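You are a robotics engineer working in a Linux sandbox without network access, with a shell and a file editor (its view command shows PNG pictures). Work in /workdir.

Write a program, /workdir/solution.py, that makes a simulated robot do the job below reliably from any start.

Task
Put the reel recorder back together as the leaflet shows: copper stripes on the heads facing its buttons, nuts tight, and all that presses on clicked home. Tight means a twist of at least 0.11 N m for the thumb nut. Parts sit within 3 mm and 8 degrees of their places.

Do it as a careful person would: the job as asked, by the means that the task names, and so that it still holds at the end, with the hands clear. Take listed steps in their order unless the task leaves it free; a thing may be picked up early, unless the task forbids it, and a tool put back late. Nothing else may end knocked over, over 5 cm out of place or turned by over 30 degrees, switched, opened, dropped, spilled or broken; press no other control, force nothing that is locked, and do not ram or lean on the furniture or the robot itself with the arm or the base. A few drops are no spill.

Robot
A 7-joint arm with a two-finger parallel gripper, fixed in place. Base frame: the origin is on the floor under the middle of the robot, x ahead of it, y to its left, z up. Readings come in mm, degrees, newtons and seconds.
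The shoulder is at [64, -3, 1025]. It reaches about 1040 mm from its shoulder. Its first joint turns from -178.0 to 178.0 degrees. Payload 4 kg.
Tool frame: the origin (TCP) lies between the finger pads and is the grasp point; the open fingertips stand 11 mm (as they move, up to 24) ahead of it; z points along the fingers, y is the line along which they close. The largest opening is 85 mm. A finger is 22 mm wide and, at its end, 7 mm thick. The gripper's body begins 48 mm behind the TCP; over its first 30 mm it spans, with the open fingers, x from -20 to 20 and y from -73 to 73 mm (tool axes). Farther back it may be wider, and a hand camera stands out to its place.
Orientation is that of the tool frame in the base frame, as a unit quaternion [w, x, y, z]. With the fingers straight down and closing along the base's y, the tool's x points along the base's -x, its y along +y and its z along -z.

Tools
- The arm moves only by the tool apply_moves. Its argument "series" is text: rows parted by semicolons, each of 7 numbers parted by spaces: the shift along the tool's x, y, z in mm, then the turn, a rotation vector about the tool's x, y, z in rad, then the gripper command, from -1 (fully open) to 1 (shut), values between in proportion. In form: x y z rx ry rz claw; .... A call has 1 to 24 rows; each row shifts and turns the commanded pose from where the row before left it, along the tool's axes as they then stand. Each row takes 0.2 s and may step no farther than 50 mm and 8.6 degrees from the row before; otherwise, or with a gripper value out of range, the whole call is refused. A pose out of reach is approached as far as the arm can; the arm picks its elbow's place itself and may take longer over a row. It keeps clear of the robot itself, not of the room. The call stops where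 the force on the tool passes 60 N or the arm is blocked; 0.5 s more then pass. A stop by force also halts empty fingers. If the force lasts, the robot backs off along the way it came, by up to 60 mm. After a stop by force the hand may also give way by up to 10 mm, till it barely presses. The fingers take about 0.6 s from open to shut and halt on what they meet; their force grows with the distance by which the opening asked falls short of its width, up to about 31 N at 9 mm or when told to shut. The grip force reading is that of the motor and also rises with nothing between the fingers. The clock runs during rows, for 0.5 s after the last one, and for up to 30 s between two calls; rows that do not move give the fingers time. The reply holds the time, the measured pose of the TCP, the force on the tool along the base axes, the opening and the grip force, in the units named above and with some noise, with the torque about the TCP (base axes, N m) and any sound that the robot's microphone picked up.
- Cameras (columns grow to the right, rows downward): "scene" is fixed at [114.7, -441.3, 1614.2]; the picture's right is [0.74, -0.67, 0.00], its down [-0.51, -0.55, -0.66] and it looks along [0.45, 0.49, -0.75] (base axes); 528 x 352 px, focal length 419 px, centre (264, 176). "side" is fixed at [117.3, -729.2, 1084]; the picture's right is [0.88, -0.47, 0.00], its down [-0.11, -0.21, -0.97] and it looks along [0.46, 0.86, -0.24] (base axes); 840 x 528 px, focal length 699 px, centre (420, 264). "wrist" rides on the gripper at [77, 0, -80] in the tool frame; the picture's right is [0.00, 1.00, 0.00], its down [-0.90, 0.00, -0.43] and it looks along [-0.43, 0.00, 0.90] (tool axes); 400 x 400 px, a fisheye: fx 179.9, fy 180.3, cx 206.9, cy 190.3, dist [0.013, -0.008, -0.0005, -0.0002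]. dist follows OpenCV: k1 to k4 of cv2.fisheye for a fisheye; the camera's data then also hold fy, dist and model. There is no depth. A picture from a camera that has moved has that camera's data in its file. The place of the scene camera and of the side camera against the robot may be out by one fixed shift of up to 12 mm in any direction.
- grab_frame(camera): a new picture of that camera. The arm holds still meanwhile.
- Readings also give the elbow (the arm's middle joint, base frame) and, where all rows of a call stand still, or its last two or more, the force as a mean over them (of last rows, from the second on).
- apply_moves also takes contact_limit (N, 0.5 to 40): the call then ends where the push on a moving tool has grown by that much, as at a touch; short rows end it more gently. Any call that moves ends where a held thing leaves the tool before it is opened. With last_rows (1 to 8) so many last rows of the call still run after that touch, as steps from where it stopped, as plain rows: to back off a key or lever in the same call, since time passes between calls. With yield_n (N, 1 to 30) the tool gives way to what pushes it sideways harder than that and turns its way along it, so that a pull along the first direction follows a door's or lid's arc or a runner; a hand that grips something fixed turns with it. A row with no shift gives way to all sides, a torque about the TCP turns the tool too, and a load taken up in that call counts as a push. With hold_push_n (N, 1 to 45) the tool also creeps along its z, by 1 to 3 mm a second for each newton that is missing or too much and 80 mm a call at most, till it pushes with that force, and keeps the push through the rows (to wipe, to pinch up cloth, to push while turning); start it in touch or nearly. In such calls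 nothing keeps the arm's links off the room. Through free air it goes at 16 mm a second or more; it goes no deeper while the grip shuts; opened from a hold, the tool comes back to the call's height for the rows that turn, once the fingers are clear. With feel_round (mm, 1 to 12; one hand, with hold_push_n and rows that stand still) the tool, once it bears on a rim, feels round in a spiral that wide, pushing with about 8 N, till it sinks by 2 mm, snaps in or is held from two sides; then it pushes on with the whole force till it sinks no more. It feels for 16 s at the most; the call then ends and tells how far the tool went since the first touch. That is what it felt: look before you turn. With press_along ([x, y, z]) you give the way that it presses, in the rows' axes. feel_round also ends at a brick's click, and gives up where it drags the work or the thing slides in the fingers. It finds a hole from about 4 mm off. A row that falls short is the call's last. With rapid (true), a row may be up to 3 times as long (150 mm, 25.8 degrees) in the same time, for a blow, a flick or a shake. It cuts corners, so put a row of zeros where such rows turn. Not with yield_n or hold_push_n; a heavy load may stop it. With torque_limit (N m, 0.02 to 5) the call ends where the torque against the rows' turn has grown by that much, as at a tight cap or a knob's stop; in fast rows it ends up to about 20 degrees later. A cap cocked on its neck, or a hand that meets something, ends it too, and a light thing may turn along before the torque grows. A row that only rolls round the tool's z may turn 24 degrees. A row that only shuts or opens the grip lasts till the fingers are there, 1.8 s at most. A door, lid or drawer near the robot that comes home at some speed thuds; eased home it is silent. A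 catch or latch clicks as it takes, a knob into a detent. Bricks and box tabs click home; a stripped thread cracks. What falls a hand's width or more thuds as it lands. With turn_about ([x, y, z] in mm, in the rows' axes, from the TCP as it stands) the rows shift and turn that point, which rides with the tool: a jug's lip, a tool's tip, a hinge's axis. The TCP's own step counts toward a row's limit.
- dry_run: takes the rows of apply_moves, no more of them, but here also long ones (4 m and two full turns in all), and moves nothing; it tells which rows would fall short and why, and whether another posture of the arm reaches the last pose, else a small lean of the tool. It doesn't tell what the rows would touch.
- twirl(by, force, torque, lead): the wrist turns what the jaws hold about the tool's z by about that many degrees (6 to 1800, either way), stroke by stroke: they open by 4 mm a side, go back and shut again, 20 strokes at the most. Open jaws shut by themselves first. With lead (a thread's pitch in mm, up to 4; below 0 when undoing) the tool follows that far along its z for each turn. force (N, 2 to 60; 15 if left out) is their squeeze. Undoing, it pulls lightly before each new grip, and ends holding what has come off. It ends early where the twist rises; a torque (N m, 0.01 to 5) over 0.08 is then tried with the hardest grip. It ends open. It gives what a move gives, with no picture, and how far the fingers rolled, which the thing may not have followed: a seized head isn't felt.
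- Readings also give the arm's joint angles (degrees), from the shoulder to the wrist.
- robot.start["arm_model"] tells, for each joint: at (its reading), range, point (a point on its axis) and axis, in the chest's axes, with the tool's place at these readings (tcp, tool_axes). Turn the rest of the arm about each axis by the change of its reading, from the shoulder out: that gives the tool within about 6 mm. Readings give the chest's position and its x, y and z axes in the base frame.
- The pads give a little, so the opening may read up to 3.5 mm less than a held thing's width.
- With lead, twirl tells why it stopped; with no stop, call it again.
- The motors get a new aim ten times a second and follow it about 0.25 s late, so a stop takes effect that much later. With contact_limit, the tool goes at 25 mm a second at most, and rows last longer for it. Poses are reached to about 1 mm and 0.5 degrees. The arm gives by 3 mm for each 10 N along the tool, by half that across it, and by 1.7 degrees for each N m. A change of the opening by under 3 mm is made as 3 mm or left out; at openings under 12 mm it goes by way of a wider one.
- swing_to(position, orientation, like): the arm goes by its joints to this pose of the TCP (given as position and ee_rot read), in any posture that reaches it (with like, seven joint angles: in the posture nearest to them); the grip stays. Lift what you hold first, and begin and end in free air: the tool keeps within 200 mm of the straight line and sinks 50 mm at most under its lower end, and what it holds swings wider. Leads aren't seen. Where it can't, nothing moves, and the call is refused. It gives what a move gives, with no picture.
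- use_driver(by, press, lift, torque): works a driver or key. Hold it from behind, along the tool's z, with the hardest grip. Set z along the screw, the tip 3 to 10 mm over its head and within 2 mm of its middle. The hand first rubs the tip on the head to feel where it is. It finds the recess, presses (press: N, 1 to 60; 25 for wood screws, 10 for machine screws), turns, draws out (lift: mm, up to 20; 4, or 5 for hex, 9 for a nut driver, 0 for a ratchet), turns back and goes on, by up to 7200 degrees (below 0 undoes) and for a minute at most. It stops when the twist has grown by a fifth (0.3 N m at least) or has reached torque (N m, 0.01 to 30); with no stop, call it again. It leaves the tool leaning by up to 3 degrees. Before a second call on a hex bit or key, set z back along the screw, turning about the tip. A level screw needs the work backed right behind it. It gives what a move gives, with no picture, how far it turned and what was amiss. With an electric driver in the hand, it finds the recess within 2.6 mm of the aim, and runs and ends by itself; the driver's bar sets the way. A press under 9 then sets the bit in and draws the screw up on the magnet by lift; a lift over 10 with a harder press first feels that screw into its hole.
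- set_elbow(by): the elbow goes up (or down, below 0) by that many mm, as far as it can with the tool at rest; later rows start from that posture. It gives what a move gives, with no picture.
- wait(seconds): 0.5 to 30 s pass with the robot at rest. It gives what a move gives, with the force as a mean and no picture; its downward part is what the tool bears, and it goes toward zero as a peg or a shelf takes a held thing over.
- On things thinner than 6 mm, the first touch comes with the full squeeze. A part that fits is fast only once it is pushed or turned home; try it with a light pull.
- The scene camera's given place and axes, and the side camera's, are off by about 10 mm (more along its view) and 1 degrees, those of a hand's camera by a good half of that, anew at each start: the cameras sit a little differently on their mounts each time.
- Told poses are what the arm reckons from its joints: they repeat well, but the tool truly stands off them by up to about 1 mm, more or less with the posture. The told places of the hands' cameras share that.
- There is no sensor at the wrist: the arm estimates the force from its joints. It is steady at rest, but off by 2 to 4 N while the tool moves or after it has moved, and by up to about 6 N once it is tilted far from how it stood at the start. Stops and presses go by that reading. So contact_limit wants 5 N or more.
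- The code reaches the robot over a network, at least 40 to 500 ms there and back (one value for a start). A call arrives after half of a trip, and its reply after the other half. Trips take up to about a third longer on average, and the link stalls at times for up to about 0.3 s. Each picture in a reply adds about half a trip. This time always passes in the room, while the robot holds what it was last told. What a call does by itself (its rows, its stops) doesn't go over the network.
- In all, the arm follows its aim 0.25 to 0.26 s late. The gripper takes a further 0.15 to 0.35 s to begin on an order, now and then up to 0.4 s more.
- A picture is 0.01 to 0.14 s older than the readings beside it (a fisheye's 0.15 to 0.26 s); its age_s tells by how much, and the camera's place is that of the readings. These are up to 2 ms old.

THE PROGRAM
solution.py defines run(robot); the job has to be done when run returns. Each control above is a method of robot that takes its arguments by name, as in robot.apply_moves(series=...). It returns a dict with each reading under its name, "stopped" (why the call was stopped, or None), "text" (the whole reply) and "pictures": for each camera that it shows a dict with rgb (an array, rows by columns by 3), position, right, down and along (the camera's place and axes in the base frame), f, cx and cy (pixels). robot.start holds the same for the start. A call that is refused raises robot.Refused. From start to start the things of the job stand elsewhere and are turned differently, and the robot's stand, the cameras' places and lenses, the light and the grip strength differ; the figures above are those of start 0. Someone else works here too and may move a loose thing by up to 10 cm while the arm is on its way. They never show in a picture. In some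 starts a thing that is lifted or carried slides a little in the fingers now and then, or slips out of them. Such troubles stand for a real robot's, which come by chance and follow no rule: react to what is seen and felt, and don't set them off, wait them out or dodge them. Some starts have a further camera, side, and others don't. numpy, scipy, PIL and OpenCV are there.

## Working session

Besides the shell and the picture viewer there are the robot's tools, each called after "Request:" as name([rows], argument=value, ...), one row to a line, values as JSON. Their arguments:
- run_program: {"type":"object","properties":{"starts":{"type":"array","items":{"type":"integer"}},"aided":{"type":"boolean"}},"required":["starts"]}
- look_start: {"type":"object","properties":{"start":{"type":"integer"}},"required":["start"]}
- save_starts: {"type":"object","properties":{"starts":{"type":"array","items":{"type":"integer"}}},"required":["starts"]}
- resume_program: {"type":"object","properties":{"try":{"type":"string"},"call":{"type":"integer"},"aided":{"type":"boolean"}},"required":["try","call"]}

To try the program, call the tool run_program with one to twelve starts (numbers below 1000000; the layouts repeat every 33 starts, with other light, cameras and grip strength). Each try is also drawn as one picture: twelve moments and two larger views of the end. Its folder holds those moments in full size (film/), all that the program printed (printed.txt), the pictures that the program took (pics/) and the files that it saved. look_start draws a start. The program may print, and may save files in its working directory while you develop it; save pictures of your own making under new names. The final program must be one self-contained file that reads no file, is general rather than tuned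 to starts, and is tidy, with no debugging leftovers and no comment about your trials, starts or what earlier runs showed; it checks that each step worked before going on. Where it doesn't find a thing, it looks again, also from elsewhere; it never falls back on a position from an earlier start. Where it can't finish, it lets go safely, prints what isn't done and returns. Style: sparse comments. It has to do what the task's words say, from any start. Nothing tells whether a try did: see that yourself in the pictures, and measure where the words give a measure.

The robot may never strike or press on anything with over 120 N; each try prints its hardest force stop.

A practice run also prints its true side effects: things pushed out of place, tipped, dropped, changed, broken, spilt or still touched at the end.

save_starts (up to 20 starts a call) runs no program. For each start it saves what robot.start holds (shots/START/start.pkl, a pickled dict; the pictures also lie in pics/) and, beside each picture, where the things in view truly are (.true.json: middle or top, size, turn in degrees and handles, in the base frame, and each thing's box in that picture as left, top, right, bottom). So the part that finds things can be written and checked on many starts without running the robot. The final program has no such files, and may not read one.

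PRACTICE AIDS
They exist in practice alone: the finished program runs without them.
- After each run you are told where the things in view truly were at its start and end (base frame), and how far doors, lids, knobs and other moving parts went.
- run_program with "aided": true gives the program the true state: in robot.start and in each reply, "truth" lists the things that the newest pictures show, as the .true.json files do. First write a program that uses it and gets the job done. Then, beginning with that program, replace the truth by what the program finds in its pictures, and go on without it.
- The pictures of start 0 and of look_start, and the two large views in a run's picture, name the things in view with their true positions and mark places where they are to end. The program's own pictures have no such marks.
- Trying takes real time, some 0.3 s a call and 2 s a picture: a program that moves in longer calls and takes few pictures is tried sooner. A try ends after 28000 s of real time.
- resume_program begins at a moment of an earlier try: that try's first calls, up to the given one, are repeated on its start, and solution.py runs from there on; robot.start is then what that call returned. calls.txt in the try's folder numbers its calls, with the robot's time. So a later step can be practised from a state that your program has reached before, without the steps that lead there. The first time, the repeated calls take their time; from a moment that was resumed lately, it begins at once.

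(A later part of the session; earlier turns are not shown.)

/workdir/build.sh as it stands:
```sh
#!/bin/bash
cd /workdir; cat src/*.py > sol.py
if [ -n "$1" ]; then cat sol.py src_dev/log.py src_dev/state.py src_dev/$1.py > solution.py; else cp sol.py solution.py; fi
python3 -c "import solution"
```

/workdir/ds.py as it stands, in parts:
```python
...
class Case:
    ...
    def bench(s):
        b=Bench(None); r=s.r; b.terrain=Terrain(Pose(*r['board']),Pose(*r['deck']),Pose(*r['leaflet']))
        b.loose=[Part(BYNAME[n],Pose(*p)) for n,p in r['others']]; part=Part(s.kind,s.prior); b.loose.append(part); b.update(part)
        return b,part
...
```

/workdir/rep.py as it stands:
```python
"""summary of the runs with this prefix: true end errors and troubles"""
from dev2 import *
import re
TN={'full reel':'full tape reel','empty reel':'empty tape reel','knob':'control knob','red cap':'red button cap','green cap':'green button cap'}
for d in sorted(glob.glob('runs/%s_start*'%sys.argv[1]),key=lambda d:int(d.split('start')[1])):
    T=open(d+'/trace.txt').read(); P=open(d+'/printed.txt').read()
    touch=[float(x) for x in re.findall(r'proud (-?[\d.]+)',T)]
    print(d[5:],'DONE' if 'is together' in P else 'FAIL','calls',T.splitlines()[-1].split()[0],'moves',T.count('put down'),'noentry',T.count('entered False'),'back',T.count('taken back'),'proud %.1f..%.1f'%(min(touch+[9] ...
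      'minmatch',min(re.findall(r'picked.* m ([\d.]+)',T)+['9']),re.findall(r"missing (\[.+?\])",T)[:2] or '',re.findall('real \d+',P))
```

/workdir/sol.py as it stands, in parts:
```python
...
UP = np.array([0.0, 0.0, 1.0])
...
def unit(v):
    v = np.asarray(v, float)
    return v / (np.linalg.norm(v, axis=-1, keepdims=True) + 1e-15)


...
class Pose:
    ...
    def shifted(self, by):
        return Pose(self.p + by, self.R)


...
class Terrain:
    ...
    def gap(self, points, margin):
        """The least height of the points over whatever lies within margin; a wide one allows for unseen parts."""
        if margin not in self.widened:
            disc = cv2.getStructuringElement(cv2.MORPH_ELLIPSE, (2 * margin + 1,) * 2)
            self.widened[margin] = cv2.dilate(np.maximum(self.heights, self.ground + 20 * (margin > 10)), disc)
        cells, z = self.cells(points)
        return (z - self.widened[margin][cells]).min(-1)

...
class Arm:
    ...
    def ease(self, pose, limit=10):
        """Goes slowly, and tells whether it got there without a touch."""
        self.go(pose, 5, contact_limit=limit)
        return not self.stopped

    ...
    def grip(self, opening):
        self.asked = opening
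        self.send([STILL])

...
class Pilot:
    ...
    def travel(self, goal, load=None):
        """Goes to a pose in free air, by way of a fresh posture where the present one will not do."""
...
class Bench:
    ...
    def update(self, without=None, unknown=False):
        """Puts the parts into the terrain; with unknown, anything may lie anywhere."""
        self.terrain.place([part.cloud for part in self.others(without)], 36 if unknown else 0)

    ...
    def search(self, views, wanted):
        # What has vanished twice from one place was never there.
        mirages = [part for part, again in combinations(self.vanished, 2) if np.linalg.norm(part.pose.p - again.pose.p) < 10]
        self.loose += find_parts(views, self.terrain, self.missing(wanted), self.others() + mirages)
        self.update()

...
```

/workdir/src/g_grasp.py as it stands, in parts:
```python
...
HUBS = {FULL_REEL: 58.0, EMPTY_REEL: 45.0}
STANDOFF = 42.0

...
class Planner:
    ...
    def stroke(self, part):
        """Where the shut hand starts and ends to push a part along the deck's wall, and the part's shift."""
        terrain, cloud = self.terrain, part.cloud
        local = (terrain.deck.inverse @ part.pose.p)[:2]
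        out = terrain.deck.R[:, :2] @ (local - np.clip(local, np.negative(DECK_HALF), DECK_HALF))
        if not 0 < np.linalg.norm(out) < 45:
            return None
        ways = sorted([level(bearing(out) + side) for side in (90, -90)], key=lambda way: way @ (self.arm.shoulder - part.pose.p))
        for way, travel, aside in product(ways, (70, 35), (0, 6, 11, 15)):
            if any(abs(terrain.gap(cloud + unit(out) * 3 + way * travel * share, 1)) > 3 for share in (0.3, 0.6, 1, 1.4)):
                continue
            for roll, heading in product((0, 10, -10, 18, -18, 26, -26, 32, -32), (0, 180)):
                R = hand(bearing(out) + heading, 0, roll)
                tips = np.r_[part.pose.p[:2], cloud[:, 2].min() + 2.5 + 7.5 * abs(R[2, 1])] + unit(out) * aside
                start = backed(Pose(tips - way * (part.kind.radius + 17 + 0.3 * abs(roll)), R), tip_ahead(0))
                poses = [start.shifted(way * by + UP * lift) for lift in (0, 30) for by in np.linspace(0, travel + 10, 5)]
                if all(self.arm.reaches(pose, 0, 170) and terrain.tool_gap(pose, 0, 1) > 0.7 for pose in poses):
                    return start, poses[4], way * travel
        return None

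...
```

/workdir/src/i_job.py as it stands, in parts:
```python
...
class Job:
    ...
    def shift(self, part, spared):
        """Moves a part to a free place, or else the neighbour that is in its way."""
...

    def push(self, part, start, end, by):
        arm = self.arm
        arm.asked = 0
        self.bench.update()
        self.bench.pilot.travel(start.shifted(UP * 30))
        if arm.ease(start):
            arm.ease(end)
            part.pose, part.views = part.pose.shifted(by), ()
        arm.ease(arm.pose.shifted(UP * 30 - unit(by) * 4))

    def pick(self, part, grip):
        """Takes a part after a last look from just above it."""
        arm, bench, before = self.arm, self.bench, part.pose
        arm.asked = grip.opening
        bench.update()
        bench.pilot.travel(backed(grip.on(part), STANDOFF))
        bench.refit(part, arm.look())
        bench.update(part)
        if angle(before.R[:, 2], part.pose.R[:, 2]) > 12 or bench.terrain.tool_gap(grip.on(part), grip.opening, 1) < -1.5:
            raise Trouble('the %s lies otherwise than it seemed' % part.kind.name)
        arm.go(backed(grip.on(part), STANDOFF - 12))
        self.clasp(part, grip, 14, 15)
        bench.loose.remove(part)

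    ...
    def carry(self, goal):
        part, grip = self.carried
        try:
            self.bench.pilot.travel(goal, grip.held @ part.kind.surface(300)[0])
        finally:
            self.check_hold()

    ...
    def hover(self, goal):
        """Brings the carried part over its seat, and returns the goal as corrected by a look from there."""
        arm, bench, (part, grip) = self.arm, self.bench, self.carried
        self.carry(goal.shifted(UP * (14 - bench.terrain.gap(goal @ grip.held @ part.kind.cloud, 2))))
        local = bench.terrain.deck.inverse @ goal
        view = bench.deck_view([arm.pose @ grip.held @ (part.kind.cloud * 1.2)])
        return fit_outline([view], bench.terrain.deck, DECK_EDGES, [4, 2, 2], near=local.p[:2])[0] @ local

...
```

```bash
cd /workdir && python3 - <<'E'
def sub(f,a,b,n=1):
    s=open(f).read(); assert s.count(a)>=1,(f,a); open(f,'w').write(s.replace(a,b,n))
def cut(f,a,b,new):
    s=open(f).read(); i=s.index(a); k=s.index(b,i); open(f,'w').write(s[:i]+new+s[k:])
g='src/g_grasp.py'
sub(g,"to push a part along the deck's wall, and the part's shift.","to push a part along the deck's wall.")
sub(g,"np.linspace(0, travel + 10, 5)","np.linspace(0, travel + RUN_UP, 5)")
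sub(g,"return start, poses[4], way * travel","return start, poses[4]")
sub(g,"STANDOFF = 42.0","STANDOFF, RUN_UP = 42.0, 17.0")
sub(g,"part.kind.radius + 17 + 0.3 * abs(roll)","part.kind.radius + RUN_UP + 0.2 * abs(roll)")
j='src/i_job.py'
cut(j,"    def push(self, part, start, end, by):","    def pick(",'''    def push(self, part, start, end):
        arm, way = self.arm, unit(end.p - start.p)
        arm.asked = 0
        self.bench.update()
        self.bench.pilot.travel(start.shifted(UP * 30))
        if arm.ease(start):
            arm.ease(end, 15)
        part.pose, part.views = part.pose.shifted(way * max((arm.pose.p - start.p) @ way - RUN_UP, 0)), ()
        arm.ease(arm.pose.shifted(UP * 30 - way * 4))

''')
sub(j,"""        self.carry(goal.shifted(UP * (14 - bench.terrain.gap(goal @ grip.held @ part.kind.cloud, 2))))
""","""        self.carry(goal.shifted(UP * (14 - bench.terrain.gap(goal @ grip.held @ part.kind.cloud, 2))))
""")
E
python3 - <<'E'
import re,glob,collections
D=collections.defaultdict(list)
for f in glob.glob('/workdir/runs/0[12][39]_start*/trace.txt'):
    L=open(f).read().splitlines(); w=None
    for i,l in enumerate(L):
        m=re.search(r'picked (.+?) p\[.* w ([\d.]+)',l)
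        if m: w=(m[1],float(m[2]))
        m=re.search(r'hover shift.* w ([\d.]+)',l)
        if m and w:
            d=float(m[1])-w[1]; ok='True' in ' '.join(L[i+1:i+3]).split('entered')[-1][:6]
            if abs(d)>0.5: print(f[14:26],w,round(d,1),ok)
            D[w[0]].append(ok); w=None
print({k:(sum(v),len(v)) for k,v in D.items()})
E
```

```text
023_start20/ ('reel keeper', 17.6) 1.5 True
019_start8/t ('thumb nut', 22.0) -0.8 False
023_start17/ ('reel table', 44.4) -0.8 True
023_start2/t ('reel keeper', 18.0) 1.5 True
023_start18/ ('reel keeper', 17.5) -2.0 False
023_start18/ ('reel keeper', 17.5) 1.7 True
023_start13/ ('reel keeper', 17.5) 2.3 True
019_start4/t ('guide roller', 18.1) -1.8 True
019_start4/t ('reel table', 45.5) -0.7 True
{'erase head': (24, 25), 'play head': (23, 23), 'head cover': (22, 22), 'guide roller': (44, 44), 'pinch roller': (22, 22), 'thumb nut': (58, 75), 'reel table': (38, 38), 'full reel': (19, 19), 'empty reel': (19, 19), 'reel keeper': (38, 39), 'red cap': (12, 19), 'green cap': (14, 18), 'knob': (36, 36)}
```

```bash
cd /workdir && ./build.sh full && python3 -m pyflakes sol.py 2>&1 | head; rm -rf runs/020_*/pics runs/022_*/pics runs/024*
```

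```text
python3.13: No module named pyflakes
```

Request:
run_program(starts=[8,15,22,23,25,26,27,28,29,30,31,32], aided=true)

```text
start 8: the program ran to its end; ended at 1700 s after 728 calls; force stops 0; side effects: none; picture: runs/026_start8/film.png
truly, at the start (base frame, mm): reel recorder deck middle [420.0, 0.0, 804.0], turned -90.0 degrees; reel table middle [640.0, 310.0, 745.0], turned -55.0 degrees; full tape reel middle [485.0, 255.0, 767.0], turned -90.0 degrees; guide roller middle [227.0, 428.0, 755.0], turned -146.0 degrees; reel table middle [476.0, -356.0, 754.0], turned 160.0 degrees; empty tape reel middle [485.0, -255.0, 767.0], turned -90.0 degrees; guide roller middle [232.0, -102.0, 755.0], turned 167.0 degrees; pinch roller middle [419.0, -418.0, 755.0], turned -133.0 degrees; reel keeper middle [386.0, 448.0, 759.0], turned -17.0 degrees; control knob middle [381.0, 371.0, 757.0], turned -80.0 degrees; reel keeper middle [234.0, -363.0, 759.0], turned -97.0 degrees; control knob middle [334.0, 376.0, 757.0], turned 85.0 degrees; thumb nut middle [198.0, 303.0, 751.0], turned -88.0 degrees; thumb nut middle [299.0, -319.0, 755.0], turned -121.0 degrees; thumb nut middle [279.0, -185.0, 755.0], turned 107.0 degrees; erase head middle [222.0, 264.0, 759.0], turned 10.0 degrees
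truly, at the end (base frame, mm): reel recorder deck middle [420.0, 0.0, 804.0], turned -90.0 degrees; full tape reel middle [465.0, 70.0, 840.0], turned -88.0 degrees; guide roller middle [378.0, -115.0, 834.0], turned 131.0 degrees; reel table middle [466.0, -70.0, 829.0], turned -164.0 degrees; empty tape reel middle [466.0, -70.0, 840.0], turned -88.0 degrees; guide roller middle [377.0, 115.0, 834.0], turned -176.0 degrees; pinch roller middle [360.0, -60.0, 834.0], turned -99.0 degrees; reel keeper middle [465.0, 70.0, 857.0], turned -53.0 degrees; control knob middle [325.0, 73.0, 833.0], turned -116.0 degrees; reel keeper middle [465.0, -70.0, 857.0], turned -48.0 degrees; control knob middle [325.0, 118.0, 833.0], turned 62.0 degrees; thumb nut middle [377.0, 115.0, 847.0], turned -50.0 degrees; thumb nut middle [360.0, -60.0, 847.0], turned 9.0 degrees; thumb nut middle [377.0, -115.0, 847.0], turned -88.0 degrees; erase head middle [370.0, 33.0, 834.0], turned -90.0 degrees; head cover middle [370.0, 15.0, 838.0], turned 90.0 degrees
thumb nut: it slipped out of the fingers; trying again
The recorder is together.
real 3706 s, in calls 3551 s

start 15: the program ran to its end; ended at 1545 s after 664 calls; force stops 0; side effects: none; picture: runs/026_start15/film.png
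truly, at the start (base frame, mm): reel recorder deck middle [450.0, 159.0, 804.0], turned 177.0 degrees; reel table middle [617.0, 554.0, 754.0], turned 3.0 degrees; full tape reel middle [585.0, 382.0, 767.0], turned -91.0 degrees; guide roller middle [366.0, 414.0, 755.0], turned 92.0 degrees; reel table middle [650.0, -330.0, 754.0], turned 65.0 degrees; empty tape reel middle [580.0, -128.0, 767.0], turned -91.0 degrees; guide roller middle [332.0, -2.0, 755.0], turned -84.0 degrees; pinch roller middle [462.0, -114.0, 755.0], turned -15.0 degrees; reel keeper middle [427.0, 458.0, 759.0], turned -98.0 degrees; control knob middle [495.0, 574.0, 757.0], turned 103.0 degrees; reel keeper middle [360.0, -54.0, 759.0], turned -91.0 degrees; control knob middle [324.0, 480.0, 757.0], turned -59.0 degrees; thumb nut middle [359.0, 571.0, 755.0], turned -34.0 degrees; thumb nut middle [333.0, -108.0, 755.0], turned -81.0 degrees; thumb nut middle [410.0, -264.0, 755.0], turned 0.0 degrees; erase head middle [317.0, 369.0, 759.0], turned 84.0 degrees
truly, at the end (base frame, mm): reel recorder deck middle [450.0, 159.0, 804.0], turned 177.0 degrees; reel table middle [517.0, 111.0, 829.0], turned -11.0 degrees; full tape reel middle [518.0, 110.0, 840.0], turned -4.0 degrees; reel table middle [378.0, 118.0, 829.0], turned 128.0 degrees; empty tape reel middle [377.0, 118.0, 840.0], turned -1.0 degrees; guide roller middle [338.0, 208.0, 834.0], turned -132.0 degrees; pinch roller middle [393.0, 222.0, 834.0], turned 81.0 degrees; reel keeper middle [377.0, 118.0, 857.0], turned -122.0 degrees; control knob middle [573.0, 247.0, 833.0], turned 87.0 degrees; reel keeper middle [517.0, 110.0, 857.0], turned -70.0 degrees; control knob middle [528.0, 250.0, 833.0], turned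 -90.0 degrees; thumb nut middle [337.0, 208.0, 847.0], turned 35.0 degrees; thumb nut middle [567.0, 195.0, 847.0], turned 57.0 degrees; thumb nut middle [393.0, 222.0, 847.0], turned -173.0 degrees; play head middle [450.0, 209.0, 834.0], turned 177.0 degrees; head cover middle [468.0, 208.0, 838.0], turned 177.0 degrees
pinch roller: it slipped out of the fingers; trying again
thumb nut: it slipped out of the fingers; trying again
The recorder is together.
real 3710 s, in calls 3557 s

start 22: the program ran to its end; ended at 1812 s after 693 calls; force stops 0; side effects: none; picture: runs/026_start22/film.png
truly, at the start (base frame, mm): reel recorder deck middle [520.0, 50.0, 804.0], turned -90.0 degrees; reel table middle [537.0, 502.0, 754.0], turned 141.0 degrees; full tape reel middle [585.0, 305.0, 767.0], turned -90.0 degrees; guide roller middle [327.0, 77.0, 755.0], turned 32.0 degrees; reel table middle [583.0, -378.0, 754.0], turned 36.0 degrees; empty tape reel middle [585.0, -205.0, 767.0], turned -90.0 degrees; guide roller middle [480.0, -384.0, 755.0], turned -62.0 degrees; pinch roller middle [327.0, -250.0, 755.0], turned 64.0 degrees; reel keeper middle [379.0, 299.0, 759.0], turned 71.0 degrees; reel keeper middle [363.0, -432.0, 750.0], turned 167.0 degrees; control knob middle [410.0, 389.0, 757.0], turned 140.0 degrees; thumb nut middle [297.0, 383.0, 746.0], turned 124.0 degrees; thumb nut middle [378.0, -164.0, 755.0], turned -54.0 degrees; thumb nut middle [470.0, -245.0, 755.0], turned -31.0 degrees; erase head middle [359.0, 246.0, 759.0], turned 107.0 degrees; play head middle [354.0, 29.0, 759.0], turned -98.0 degrees
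truly, at the end (base frame, mm): reel recorder deck middle [520.0, 50.0, 804.0], turned -90.0 degrees; reel table middle [565.0, 120.0, 829.0], turned 107.0 degrees; full tape reel middle [566.0, 120.0, 840.0], turned -89.0 degrees; guide roller middle [477.0, 165.0, 834.0], turned 39.0 degrees; reel table middle [565.0, -20.0, 829.0], turned 77.0 degrees; empty tape reel middle [566.0, -20.0, 840.0], turned -95.0 degrees; guide roller middle [477.0, -65.0, 834.0], turned -39.0 degrees; pinch roller middle [461.0, -10.0, 834.0], turned 106.0 degrees; reel keeper middle [565.0, 120.0, 857.0], turned 40.0 degrees; control knob middle [426.0, 168.0, 833.0], turned -143.0 degrees; reel keeper middle [565.0, -20.0, 857.0], turned -123.0 degrees; control knob middle [425.0, 123.0, 833.0], turned 113.0 degrees; thumb nut middle [478.0, 165.0, 847.0], turned -138.0 degrees; thumb nut middle [477.0, -65.0, 847.0], turned 54.0 degrees; thumb nut middle [460.0, -10.0, 847.0], turned 93.0 degrees; erase head middle [470.0, 83.0, 834.0], turned -90.0 degrees
play head: it slipped out of the fingers; trying again
The recorder is together.
real 3617 s, in calls 3465 s

start 23: the program ran to its end; ended at 1531 s after 652 calls; force stops 0; side effects: none; picture: runs/026_start23/film.png
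truly, at the start (base frame, mm): reel recorder deck middle [470.0, 100.0, 804.0], turned -90.0 degrees; reel table middle [529.0, 494.0, 754.0], turned 46.0 degrees; full tape reel middle [535.0, 355.0, 767.0], turned -90.0 degrees; guide roller middle [293.0, 220.0, 755.0], turned 23.0 degrees; reel table middle [526.0, -106.0, 754.0], turned -152.0 degrees; empty tape reel middle [535.0, -155.0, 767.0], turned -90.0 degrees; guide roller middle [305.0, 52.0, 755.0], turned -18.0 degrees; pinch roller middle [247.0, -220.0, 751.0], turned -84.0 degrees; reel keeper middle [429.0, 354.0, 759.0], turned 174.0 degrees; control knob middle [268.0, 297.0, 757.0], turned -124.0 degrees; reel keeper middle [355.0, -335.0, 759.0], turned -126.0 degrees; control knob middle [464.0, 538.0, 757.0], turned 92.0 degrees; thumb nut middle [247.0, 363.0, 746.0], turned -40.0 degrees; thumb nut middle [266.0, -81.0, 755.0], turned -60.0 degrees; thumb nut middle [314.0, -279.0, 755.0], turned -65.0 degrees; erase head middle [397.0, 463.0, 759.0], turned -166.0 degrees
truly, at the end (base frame, mm): reel recorder deck middle [470.0, 100.0, 804.0], turned -90.0 degrees; reel table middle [515.0, 30.0, 829.0], turned 0.0 degrees; full tape reel middle [516.0, 169.0, 840.0], turned -86.0 degrees; guide roller middle [427.0, 214.0, 834.0], turned -5.0 degrees; reel table middle [515.0, 169.0, 829.0], turned -71.0 degrees; empty tape reel middle [516.0, 30.0, 840.0], turned -88.0 degrees; guide roller middle [427.0, -15.0, 834.0], turned -25.0 degrees; pinch roller middle [410.0, 40.0, 834.0], turned 112.0 degrees; reel keeper middle [515.0, 170.0, 857.0], turned 148.0 degrees; control knob middle [375.0, 218.0, 833.0], turned -154.0 degrees; reel keeper middle [515.0, 30.0, 857.0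], turned -71.0 degrees; control knob middle [375.0, 173.0, 833.0], turned 73.0 degrees; thumb nut middle [427.0, 215.0, 847.0], turned 85.0 degrees; thumb nut middle [427.0, -15.0, 847.0], turned 51.0 degrees; thumb nut middle [410.0, 40.0, 847.0], turned 72.0 degrees; erase head middle [420.0, 133.0, 834.0], turned -90.0 degrees
thumb nut: it slipped out of the fingers; trying again
The recorder is together.
real 3562 s, in calls 3390 s

start 25: the program ran to its end; ended at 1494 s after 637 calls; force stops 0; side effects: none; picture: runs/026_start25/film.png
truly, at the start (base frame, mm): reel recorder deck middle [520.0, 150.0, 804.0], turned -90.0 degrees; reel table middle [683.0, 495.0, 751.0], turned 87.0 degrees; full tape reel middle [585.0, 405.0, 767.0], turned -90.0 degrees; guide roller middle [529.0, 522.0, 755.0], turned 37.0 degrees; reel table middle [686.0, -276.0, 750.0], turned 178.0 degrees; empty tape reel middle [585.0, -105.0, 767.0], turned -90.0 degrees; guide roller middle [400.0, -262.0, 755.0], turned 46.0 degrees; pinch roller middle [494.0, -178.0, 755.0], turned -108.0 degrees; reel keeper middle [297.0, 527.0, 750.0], turned 9.0 degrees; control knob middle [493.0, 626.0, 752.0], turned -171.0 degrees; reel keeper middle [433.0, -301.0, 759.0], turned 18.0 degrees; control knob middle [474.0, 409.0, 757.0], turned 34.0 degrees; thumb nut middle [416.0, 463.0, 755.0], turned 31.0 degrees; thumb nut middle [413.0, -146.0, 755.0], turned -46.0 degrees; thumb nut middle [503.0, -230.0, 755.0], turned 35.0 degrees; erase head middle [467.0, 523.0, 759.0], turned 88.0 degrees
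truly, at the end (base frame, mm): reel recorder deck middle [520.0, 150.0, 804.0], turned -90.0 degrees; reel table middle [565.0, 220.0, 829.0], turned 102.0 degrees; full tape reel middle [566.0, 220.0, 840.0], turned -87.0 degrees; guide roller middle [477.0, 265.0, 834.0], turned 9.0 degrees; reel table middle [565.0, 80.0, 829.0], turned -167.0 degrees; empty tape reel middle [565.0, 80.0, 840.0], turned -92.0 degrees; guide roller middle [477.0, 36.0, 834.0], turned 76.0 degrees; pinch roller middle [460.0, 90.0, 834.0], turned -70.0 degrees; reel keeper middle [565.0, 220.0, 857.0], turned -27.0 degrees; control knob middle [425.0, 223.0, 833.0], turned 11.0 degrees; reel keeper middle [565.0, 80.0, 857.0], turned 73.0 degrees; control knob middle [425.0, 268.0, 833.0], turned 23.0 degrees; thumb nut middle [477.0, 265.0, 847.0], turned 99.0 degrees; thumb nut middle [477.0, 35.0, 847.0], turned 73.0 degrees; thumb nut middle [460.0, 90.0, 847.0], turned 175.0 degrees; erase head middle [470.0, 183.0, 834.0], turned -90.0 degrees
knob: the knob is no longer where it lay; trying again
The recorder is together.
real 3086 s, in calls 2940 s

start 26: the program ran to its end; ended at 2136 s after 1158 calls; force stops 0; side effects: none; picture: runs/026_start26/film.png
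truly, at the start (base frame, mm): reel recorder deck middle [477.0, 37.0, 804.0], turned -90.0 degrees; reel table middle [550.0, 244.0, 754.0], turned 116.0 degrees; full tape reel middle [543.0, 292.0, 767.0], turned -90.0 degrees; guide roller middle [369.0, 406.0, 755.0], turned 166.0 degrees; reel table middle [492.0, -419.0, 754.0], turned -172.0 degrees; empty tape reel middle [542.0, -218.0, 767.0], turned -90.0 degrees; guide roller middle [356.0, -227.0, 755.0], turned -39.0 degrees; pinch roller middle [254.0, -242.0, 746.0], turned -12.0 degrees; reel keeper middle [476.0, 472.0, 759.0], turned -111.0 degrees; control knob middle [243.0, 242.0, 752.0], turned -100.0 degrees; reel keeper middle [313.0, -301.0, 759.0], turned 81.0 degrees; control knob middle [249.0, 475.0, 748.0], turned -35.0 degrees; thumb nut middle [301.0, 470.0, 755.0], turned 152.0 degrees; thumb nut middle [416.0, -309.0, 755.0], turned 99.0 degrees; thumb nut middle [311.0, -36.0, 755.0], turned -70.0 degrees; erase head middle [377.0, 358.0, 759.0], turned 65.0 degrees
truly, at the end (base frame, mm): reel recorder deck middle [478.0, 37.0, 804.0], turned -90.0 degrees; reel table middle [523.0, -32.0, 829.0], turned 61.0 degrees; full tape reel middle [523.0, 107.0, 840.0], turned -87.0 degrees; guide roller middle [435.0, 152.0, 834.0], turned 128.0 degrees; reel table middle [522.0, 107.0, 829.0], turned -110.0 degrees; empty tape reel middle [523.0, -33.0, 840.0], turned -92.0 degrees; guide roller middle [434.0, -78.0, 834.0], turned -40.0 degrees; pinch roller middle [418.0, -23.0, 834.0], turned -3.0 degrees; reel keeper middle [523.0, 107.0, 857.0], turned -140.0 degrees; control knob middle [383.0, 156.0, 833.0], turned 88.0 degrees; reel keeper middle [522.0, -33.0, 857.0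], turned 130.0 degrees; control knob middle [383.0, 111.0, 833.0], turned -20.0 degrees; thumb nut middle [417.0, -23.0, 847.0], turned -54.0 degrees; thumb nut middle [434.0, -78.0, 847.0], turned -131.0 degrees; thumb nut middle [435.0, 152.0, 847.0], turned 50.0 degrees; erase head middle [428.0, 70.0, 834.0], turned -90.0 degrees
head cover: the head cover is no longer where it lay; trying again
thumb nut: it slipped out of the fingers; trying again
reel table: the reel table is no longer where it lay; trying again
reel table: it is nowhere in sight; trying again
reel table: it is nowhere in sight; trying again
The recorder is together.
real 3933 s, in calls 3692 s

start 27: the program ran to its end; ended at 1621 s after 655 calls; force stops 0; side effects: none; picture: runs/026_start27/film.png
truly, at the start (base frame, mm): reel recorder deck middle [520.0, 150.0, 804.0], turned -90.0 degrees; reel table middle [625.0, 604.0, 754.0], turned -148.0 degrees; full tape reel middle [585.0, 405.0, 767.0], turned -90.0 degrees; guide roller middle [435.0, 591.0, 755.0], turned -97.0 degrees; reel table middle [672.0, -292.0, 754.0], turned 156.0 degrees; empty tape reel middle [585.0, -105.0, 767.0], turned -90.0 degrees; guide roller middle [502.0, -325.0, 746.0], turned -46.0 degrees; pinch roller middle [502.0, -277.0, 755.0], turned 73.0 degrees; reel keeper middle [517.0, 602.0, 759.0], turned -113.0 degrees; control knob middle [476.0, 390.0, 757.0], turned -89.0 degrees; reel keeper middle [373.0, -226.0, 759.0], turned 171.0 degrees; control knob middle [299.0, 478.0, 753.0], turned 25.0 degrees; thumb nut middle [393.0, 607.0, 755.0], turned -87.0 degrees; thumb nut middle [361.0, -26.0, 755.0], turned 146.0 degrees; thumb nut middle [411.0, -307.0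, 755.0], turned -151.0 degrees; erase head middle [319.0, 233.0, 759.0], turned -86.0 degrees
truly, at the end (base frame, mm): reel recorder deck middle [520.0, 150.0, 804.0], turned -90.0 degrees; reel table middle [565.0, 220.0, 829.0], turned -156.0 degrees; full tape reel middle [565.0, 220.0, 840.0], turned -92.0 degrees; guide roller middle [477.0, 265.0, 834.0], turned -126.0 degrees; reel table middle [566.0, 80.0, 829.0], turned 173.0 degrees; empty tape reel middle [566.0, 80.0, 840.0], turned -93.0 degrees; guide roller middle [477.0, 36.0, 834.0], turned 44.0 degrees; pinch roller middle [460.0, 91.0, 834.0], turned 118.0 degrees; reel keeper middle [565.0, 220.0, 857.0], turned -127.0 degrees; control knob middle [425.0, 268.0, 833.0], turned -111.0 degrees; reel keeper middle [565.0, 80.0, 857.0], turned -137.0 degrees; control knob middle [425.0, 223.0, 833.0], turned 52.0 degrees; thumb nut middle [460.0, 90.0, 847.0], turned -41.0 degrees; thumb nut middle [477.0, 265.0, 847.0], turned -81.0 degrees; thumb nut middle [477.0, 35.0, 847.0], turned -14.0 degrees; erase head middle [470.0, 183.0, 834.0], turned -90.0 degrees
The recorder is together.
real 3642 s, in calls 3472 s

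start 28: the program ran to its end; ended at 2207 s after 968 calls; force stops 0; side effects: none; picture: runs/026_start28/film.png
truly, at the start (base frame, mm): reel recorder deck middle [521.0, 65.0, 804.0], turned -91.0 degrees; reel table middle [679.0, 387.0, 753.0], turned 58.0 degrees; full tape reel middle [589.0, 319.0, 767.0], turned -91.0 degrees; guide roller middle [370.0, 144.0, 755.0], turned -133.0 degrees; reel table middle [585.0, -349.0, 754.0], turned -34.0 degrees; empty tape reel middle [582.0, -191.0, 767.0], turned -91.0 degrees; guide roller middle [411.0, -270.0, 755.0], turned -168.0 degrees; pinch roller middle [368.0, 64.0, 755.0], turned 54.0 degrees; reel keeper middle [479.0, 415.0, 759.0], turned 101.0 degrees; control knob middle [327.0, 363.0, 757.0], turned -144.0 degrees; reel keeper middle [326.0, -284.0, 759.0], turned -7.0 degrees; control knob middle [342.0, 548.0, 752.0], turned -179.0 degrees; thumb nut middle [434.0, 532.0, 751.0], turned 129.0 degrees; thumb nut middle [362.0, -178.0, 755.0], turned -59.0 degrees; thumb nut middle [496.0, -307.0, 755.0], turned -11.0 degrees; erase head middle [361.0, 8.0, 759.0], turned -104.0 degrees
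truly, at the end (base frame, mm): reel recorder deck middle [521.0, 65.0, 804.0], turned -91.0 degrees; full tape reel middle [567.0, 134.0, 840.0], turned -94.0 degrees; guide roller middle [479.0, 180.0, 834.0], turned -118.0 degrees; reel table middle [565.0, -6.0, 829.0], turned -7.0 degrees; empty tape reel middle [565.0, -6.0, 840.0], turned -94.0 degrees; guide roller middle [476.0, -49.0, 834.0], turned -131.0 degrees; pinch roller middle [460.0, 6.0, 834.0], turned 49.0 degrees; reel keeper middle [567.0, 134.0, 857.0], turned 68.0 degrees; control knob middle [428.0, 184.0, 833.0], turned -162.0 degrees; reel keeper middle [565.0, -6.0, 857.0], turned 35.0 degrees; control knob middle [342.0, 548.0, 752.0], turned -179.0 degrees; thumb nut middle [480.0, 180.0, 847.0], turned 161.0 degrees; thumb nut middle [476.0, -50.0, 847.0], turned 69.0 degrees; thumb nut middle [460.0, 6.0, 847.0], turned 110.0 degrees; erase head middle [471.0, 98.0, 834.0], turned -91.0 degrees; play head middle [471.0, 62.0, 835.0], turned -91.0 degrees
knob: stopped in row 16: the arm was blocked (hand on something outside); the commanded pose is now the measured one; trying again
knob: stopped in row 10: the arm was blocked; the commanded pose is now the measured one; trying again
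knob: stopped in row 17: the arm was blocked (hand on something outside); the commanded pose is now the measured one; trying again
knob: stopped in row 10: the arm was blocked; the commanded pose is now the measured one; trying again
knob: stopped in row 17: the arm was blocked (hand on something outside); the commanded pose is now the measured one; trying again
knob: stopped in row 11: the arm was blocked (hand on something outside); the commanded pose is now the measured one; trying again
knob: stopped in row 15: the arm was blocked; the commanded pose is now the measured one; trying again
knob: stopped in row 11: the arm was blocked (hand on something outside); the commanded pose is now the measured one; trying again
knob: stopped in row 15: the arm was blocked; the commanded pose is now the measured one; trying again
knob: stopped in row 11: the arm was blocked (hand on something outside); the commanded pose is now the measured one; trying again
knob: stopped in row 16: the arm was blocked (hand on something outside); the commanded pose is now the measured one; trying again
Stopped at the knob: stopped in row 11: the arm was blocked (hand on something outside); the commanded pose is now the measured one. Not fitted: knob.
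real 3921 s, in calls 3748 s

start 29: the program ran to its end; ended at 1589 s after 722 calls; force stops 0; side effects: none; picture: runs/026_start29/film.png
truly, at the start (base frame, mm): reel recorder deck middle [516.0, 91.0, 804.0], turned -91.0 degrees; reel table middle [686.0, 522.0, 750.0], turned -176.0 degrees; full tape reel middle [583.0, 345.0, 767.0], turned -91.0 degrees; guide roller middle [319.0, 530.0, 755.0], turned -130.0 degrees; reel table middle [670.0, -337.0, 752.0], turned -142.0 degrees; empty tape reel middle [578.0, -165.0, 767.0], turned -91.0 degrees; guide roller middle [478.0, -311.0, 755.0], turned -142.0 degrees; pinch roller middle [336.0, 207.0, 755.0], turned -93.0 degrees; reel keeper middle [340.0, 433.0, 759.0], turned -63.0 degrees; control knob middle [495.0, 579.0, 748.0], turned -52.0 degrees; reel keeper middle [412.0, -215.0, 759.0], turned 150.0 degrees; control knob middle [381.0, 545.0, 757.0], turned -70.0 degrees; thumb nut middle [302.0, 358.0, 752.0], turned 120.0 degrees; thumb nut middle [318.0, -107.0, 755.0], turned -82.0 degrees; thumb nut middle [315.0, -158.0, 755.0], turned -47.0 degrees; erase head middle [376.0, 166.0, 759.0], turned -179.0 degrees
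truly, at the end (base frame, mm): reel recorder deck middle [516.0, 91.0, 804.0], turned -91.0 degrees; reel table middle [562.0, 161.0, 829.0], turned -155.0 degrees; full tape reel middle [561.0, 161.0, 840.0], turned -92.0 degrees; guide roller middle [474.0, 206.0, 834.0], turned -158.0 degrees; reel table middle [560.0, 20.0, 829.0], turned -111.0 degrees; empty tape reel middle [560.0, 21.0, 840.0], turned -90.0 degrees; guide roller middle [471.0, -24.0, 834.0], turned -115.0 degrees; pinch roller middle [455.0, 32.0, 834.0], turned -130.0 degrees; reel keeper middle [561.0, 160.0, 857.0], turned -109.0 degrees; control knob middle [421.0, 165.0, 833.0], turned -71.0 degrees; reel keeper middle [560.0, 20.0, 857.0], turned -173.0 degrees; control knob middle [422.0, 210.0, 833.0], turned -99.0 degrees; thumb nut middle [474.0, 206.0, 847.0], turned -83.0 degrees; thumb nut middle [472.0, -24.0, 847.0], turned 32.0 degrees; thumb nut middle [455.0, 32.0, 847.0], turned 62.0 degrees; head cover middle [466.0, 106.0, 838.0], turned -91.0 degrees
thumb nut: it slipped out of the fingers; trying again
reel table: it slipped out of the fingers; trying again
reel table: it slipped out of the fingers; trying again
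The recorder is together.
real 3553 s, in calls 3363 s

start 30: the program ran to its end; ended at 1678 s after 692 calls; force stops 0; side effects: none; picture: runs/026_start30/film.png
truly, at the start (base frame, mm): reel recorder deck middle [443.0, 34.0, 804.0], turned 13.0 degrees; reel table middle [498.0, 503.0, 754.0], turned 73.0 degrees; full tape reel middle [535.0, 305.0, 767.0], turned -90.0 degrees; guide roller middle [251.0, 273.0, 746.0], turned 37.0 degrees; reel table middle [632.0, -396.0, 751.0], turned 159.0 degrees; empty tape reel middle [535.0, -205.0, 767.0], turned -90.0 degrees; guide roller middle [349.0, -174.0, 755.0], turned 149.0 degrees; pinch roller middle [478.0, -362.0, 755.0], turned 7.0 degrees; reel keeper middle [270.0, 419.0, 759.0], turned -146.0 degrees; control knob middle [480.0, 432.0, 757.0], turned -147.0 degrees; reel keeper middle [335.0, -319.0, 759.0], turned 20.0 degrees; control knob middle [436.0, 331.0, 757.0], turned -69.0 degrees; thumb nut middle [338.0, 529.0, 746.0], turned 16.0 degrees; thumb nut middle [287.0, -232.0, 755.0], turned -71.0 degrees; thumb nut middle [292.0, -148.0, 755.0], turned 94.0 degrees; erase head middle [394.0, 246.0, 759.0], turned 55.0 degrees
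truly, at the end (base frame, mm): reel recorder deck middle [444.0, 34.0, 804.0], turned 13.0 degrees; reel table middle [365.0, 61.0, 829.0], turned 41.0 degrees; full tape reel middle [365.0, 62.0, 840.0], turned -171.0 degrees; guide roller middle [566.0, 19.0, 834.0], turned 47.0 degrees; reel table middle [501.0, 93.0, 829.0], turned -163.0 degrees; empty tape reel middle [501.0, 93.0, 840.0], turned -172.0 degrees; guide roller middle [341.0, -35.0, 834.0], turned -160.0 degrees; pinch roller middle [516.0, -10.0, 834.0], turned 0.0 degrees; reel keeper middle [365.0, 61.0, 857.0], turned 164.0 degrees; control knob middle [395.0, -76.0, 833.0], turned 141.0 degrees; reel keeper middle [501.0, 94.0, 857.0], turned 82.0 degrees; control knob middle [351.0, -86.0, 833.0], turned -128.0 degrees; thumb nut middle [516.0, -11.0, 847.0], turned 10.0 degrees; thumb nut middle [565.0, 19.0, 847.0], turned 68.0 degrees; thumb nut middle [342.0, -35.0, 847.0], turned -168.0 degrees; head cover middle [441.0, -18.0, 838.0], turned -167.0 degrees
knob: it slipped out of the fingers; trying again
The recorder is together.
real 3948 s, in calls 3798 s

start 31: the program ran to its end; ended at 1494 s after 627 calls; force stops 0; side effects: none; picture: runs/026_start31/film.png
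truly, at the start (base frame, mm): reel recorder deck middle [520.0, 250.0, 804.0], turned -90.0 degrees; reel table middle [552.0, 646.0, 754.0], turned -169.0 degrees; full tape reel middle [585.0, 505.0, 767.0], turned -90.0 degrees; guide roller middle [335.0, 269.0, 755.0], turned 21.0 degrees; reel table middle [682.0, -117.0, 751.0], turned 165.0 degrees; empty tape reel middle [585.0, -5.0, 767.0], turned -90.0 degrees; guide roller middle [335.0, -27.0, 755.0], turned 4.0 degrees; pinch roller middle [430.0, 67.0, 755.0], turned 135.0 degrees; reel keeper middle [397.0, 698.0, 759.0], turned 16.0 degrees; control knob middle [498.0, 546.0, 757.0], turned 178.0 degrees; reel keeper middle [437.0, -94.0, 759.0], turned 139.0 degrees; control knob middle [362.0, 547.0, 757.0], turned -71.0 degrees; thumb nut middle [429.0, 464.0, 755.0], turned -144.0 degrees; thumb nut middle [490.0, -37.0, 755.0], turned -98.0 degrees; thumb nut middle [347.0, 86.0, 755.0], turned -59.0 degrees; erase head middle [437.0, 622.0, 759.0], turned 86.0 degrees
truly, at the end (base frame, mm): reel recorder deck middle [520.0, 250.0, 804.0], turned -90.0 degrees; reel table middle [566.0, 320.0, 829.0], turned 154.0 degrees; full tape reel middle [566.0, 320.0, 840.0], turned -93.0 degrees; guide roller middle [478.0, 365.0, 834.0], turned 6.0 degrees; reel table middle [566.0, 179.0, 829.0], turned -180.0 degrees; empty tape reel middle [566.0, 180.0, 840.0], turned -90.0 degrees; guide roller middle [477.0, 135.0, 834.0], turned 38.0 degrees; pinch roller middle [460.0, 190.0, 834.0], turned 86.0 degrees; reel keeper middle [565.0, 320.0, 857.0], turned -23.0 degrees; control knob middle [425.0, 323.0, 833.0], turned 176.0 degrees; reel keeper middle [565.0, 180.0, 857.0], turned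 167.0 degrees; control knob middle [425.0, 368.0, 833.0], turned -85.0 degrees; thumb nut middle [477.0, 365.0, 847.0], turned -64.0 degrees; thumb nut middle [460.0, 190.0, 847.0], turned 37.0 degrees; thumb nut middle [477.0, 135.0, 847.0], turned 41.0 degrees; erase head middle [470.0, 283.0, 834.0], turned -89.0 degrees
erase head: the erase head is no longer where it lay; trying again
The recorder is together.
real 3592 s, in calls 3482 s

start 32: the program ran to its end; ended at 1424 s after 602 calls; force stops 0; side effects: none; picture: runs/026_start32/film.png
truly, at the start (base frame, mm): reel recorder deck middle [440.0, 127.0, 804.0], turned -7.0 degrees; reel table middle [491.0, 421.0, 754.0], turned 149.0 degrees; full tape reel middle [535.0, 355.0, 767.0], turned -90.0 degrees; guide roller middle [271.0, 319.0, 755.0], turned 27.0 degrees; reel table middle [601.0, -72.0, 754.0], turned 74.0 degrees; empty tape reel middle [535.0, -155.0, 767.0], turned -90.0 degrees; guide roller middle [430.0, -142.0, 755.0], turned 63.0 degrees; pinch roller middle [264.0, -65.0, 755.0], turned -33.0 degrees; reel keeper middle [409.0, 534.0, 759.0], turned -162.0 degrees; control knob middle [392.0, 578.0, 748.0], turned 90.0 degrees; reel keeper middle [379.0, -330.0, 759.0], turned -33.0 degrees; control knob middle [429.0, 487.0, 757.0], turned -74.0 degrees; thumb nut middle [343.0, 430.0, 755.0], turned -100.0 degrees; thumb nut middle [475.0, -287.0, 755.0], turned -105.0 degrees; thumb nut middle [323.0, -56.0, 755.0], turned -120.0 degrees; erase head middle [299.0, 576.0, 750.0], turned 58.0 degrees
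truly, at the end (base frame, mm): reel recorder deck middle [440.0, 127.0, 804.0], turned -7.0 degrees; reel table middle [376.0, 180.0, 829.0], turned 128.0 degrees; full tape reel middle [376.0, 179.0, 840.0], turned -5.0 degrees; guide roller middle [321.0, 97.0, 834.0], turned -8.0 degrees; reel table middle [515.0, 164.0, 829.0], turned 75.0 degrees; empty tape reel middle [515.0, 164.0, 840.0], turned -4.0 degrees; guide roller middle [549.0, 71.0, 834.0], turned 77.0 degrees; pinch roller middle [493.0, 61.0, 834.0], turned 34.0 degrees; reel keeper middle [376.0, 180.0, 857.0], turned 166.0 degrees; control knob middle [357.0, 41.0, 833.0], turned 14.0 degrees; reel keeper middle [515.0, 163.0, 857.0], turned 34.0 degrees; control knob middle [312.0, 46.0, 833.0], turned -116.0 degrees; thumb nut middle [493.0, 60.0, 847.0], turned -55.0 degrees; thumb nut middle [550.0, 71.0, 847.0], turned 29.0 degrees; thumb nut middle [321.0, 97.0, 847.0], turned 2.0 degrees; erase head middle [402.0, 81.0, 834.0], turned -7.0 degrees
erase head: the erase head is no longer where it lay; trying again
The recorder is together.
real 3293 s, in calls 3154 s
```

```bash
cd /workdir
./build.sh && cp solution.py sol_v2.py && python3 -W ignore rep.py 026 | cut -c1-200; grep -n "== fetch knob" runs/026_start28/trace.txt | head -3; awk '/== fetch knob/{c++} c>=2' runs/026_start28/trace.txt | head -20 | cut -c1-160
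```

```text
026_start8 DONE calls 727 moves 6 noentry 1 back 0 proud -0.9..-0.2 trouble 1 slips 1 minmatch 1.27  ['real 3706']
026_start15 DONE calls 660 moves 4 noentry 2 back 0 proud -0.9..-0.6 trouble 2 slips 2 minmatch 1.20  ['real 3710']
026_start22 DONE calls 685 moves 4 noentry 1 back 0 proud -0.5..0.2 trouble 1 slips 1 minmatch 1.32  ['real 3617']
026_start23 DONE calls 647 moves 4 noentry 0 back 0 proud -0.6..-0.3 trouble 1 slips 1 minmatch 1.33  ['real 3562']
026_start25 DONE calls 636 moves 4 noentry 0 back 0 proud -0.7..-0.2 trouble 1 slips 0 minmatch 1.29  ['real 3086']
026_start26 DONE calls 1154 moves 5 noentry 0 back 0 proud -1.0..-0.6 trouble 5 slips 1 minmatch 1.21 ["['reel table']", "['reel table']"] ['real 3933']
026_start27 DONE calls 651 moves 5 noentry 0 back 0 proud -0.7..0.6 trouble 0 slips 0 minmatch 1.42  ['real 3642']
026_start28 FAIL calls 967 moves 4 noentry 2 back 0 proud -0.8..-0.4 trouble 11 slips 0 minmatch 1.47  ['real 3921']
026_start29 DONE calls 718 moves 6 noentry 1 back 0 proud -0.8..-0.2 trouble 3 slips 3 minmatch 1.41  ['real 3553']
026_start30 DONE calls 686 moves 4 noentry 1 back 0 proud -0.7..0.3 trouble 1 slips 1 minmatch 1.29  ['real 3948']
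026_start31 DONE calls 623 moves 5 noentry 1 back 0 proud -0.9..-0.3 trouble 1 slips 0 minmatch 0.97  ['real 3592']
026_start32 DONE calls 598 moves 2 noentry 0 back 0 proud -0.4..-0.1 trouble 1 slips 0 minmatch 0.83  ['real 3293']
171:596 == fetch knob real 3378
180:622 == fetch knob real 3463
186:636 == fetch knob real 3487
622 == fetch knob real 3463
625   refit 1 knob p[342.3 547.7 752.2] tilt 90 yaw -179 m 1.64
630   refit 2 knob p[341.9 547.6 752.2] tilt 90 yaw 179 m 2.03
634   refit 3 knob p[341.6 547.5 752.2] tilt 90 yaw 179 m 2.04
636 !! pick Trouble stopped in row 16: the arm was blocked (hand on something outside); the commanded pose is now the measured one
636 !! fetch Trouble stopped in row 16: the arm was blocked (hand on something outside); the commanded pose is now the measured one
636 == fetch knob real 3487
639   refit 4 knob p[341.8 547.6 752.2] tilt 90 yaw 180 m 1.95
642   refit 5 knob p[341.9 547.6 752.2] tilt 90 yaw 180 m 2.04
644   refit 6 knob p[341.8 547.6 752.2] tilt 90 yaw 180 m 1.92
646 !! pick Trouble stopped in row 10: the arm was blocked; the commanded pose is now the measured one
646 !! fetch Trouble stopped in row 10: the arm was blocked; the commanded pose is now the measured one
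680 search 10 views; missing [] min match 2.38
680 == fetch knob real 3533
683   refit 1 knob p[342.  547.8 752.2] tilt 90 yaw -179 m 1.73
687   refit 2 knob p[341.8 547.6 752.2] tilt 90 yaw 180 m 2.09
691   refit 3 knob p[341.6 547.6 752.2] tilt 90 yaw 180 m 2.07
693 !! pick Trouble stopped in row 17: the arm was blocked (hand on something outside); the commanded pose is now the measured one
693 !! fetch Trouble stopped in row 17: the arm was blocked (hand on something outside); the commanded pose is now the measured one
693 == fetch knob real 3553
```

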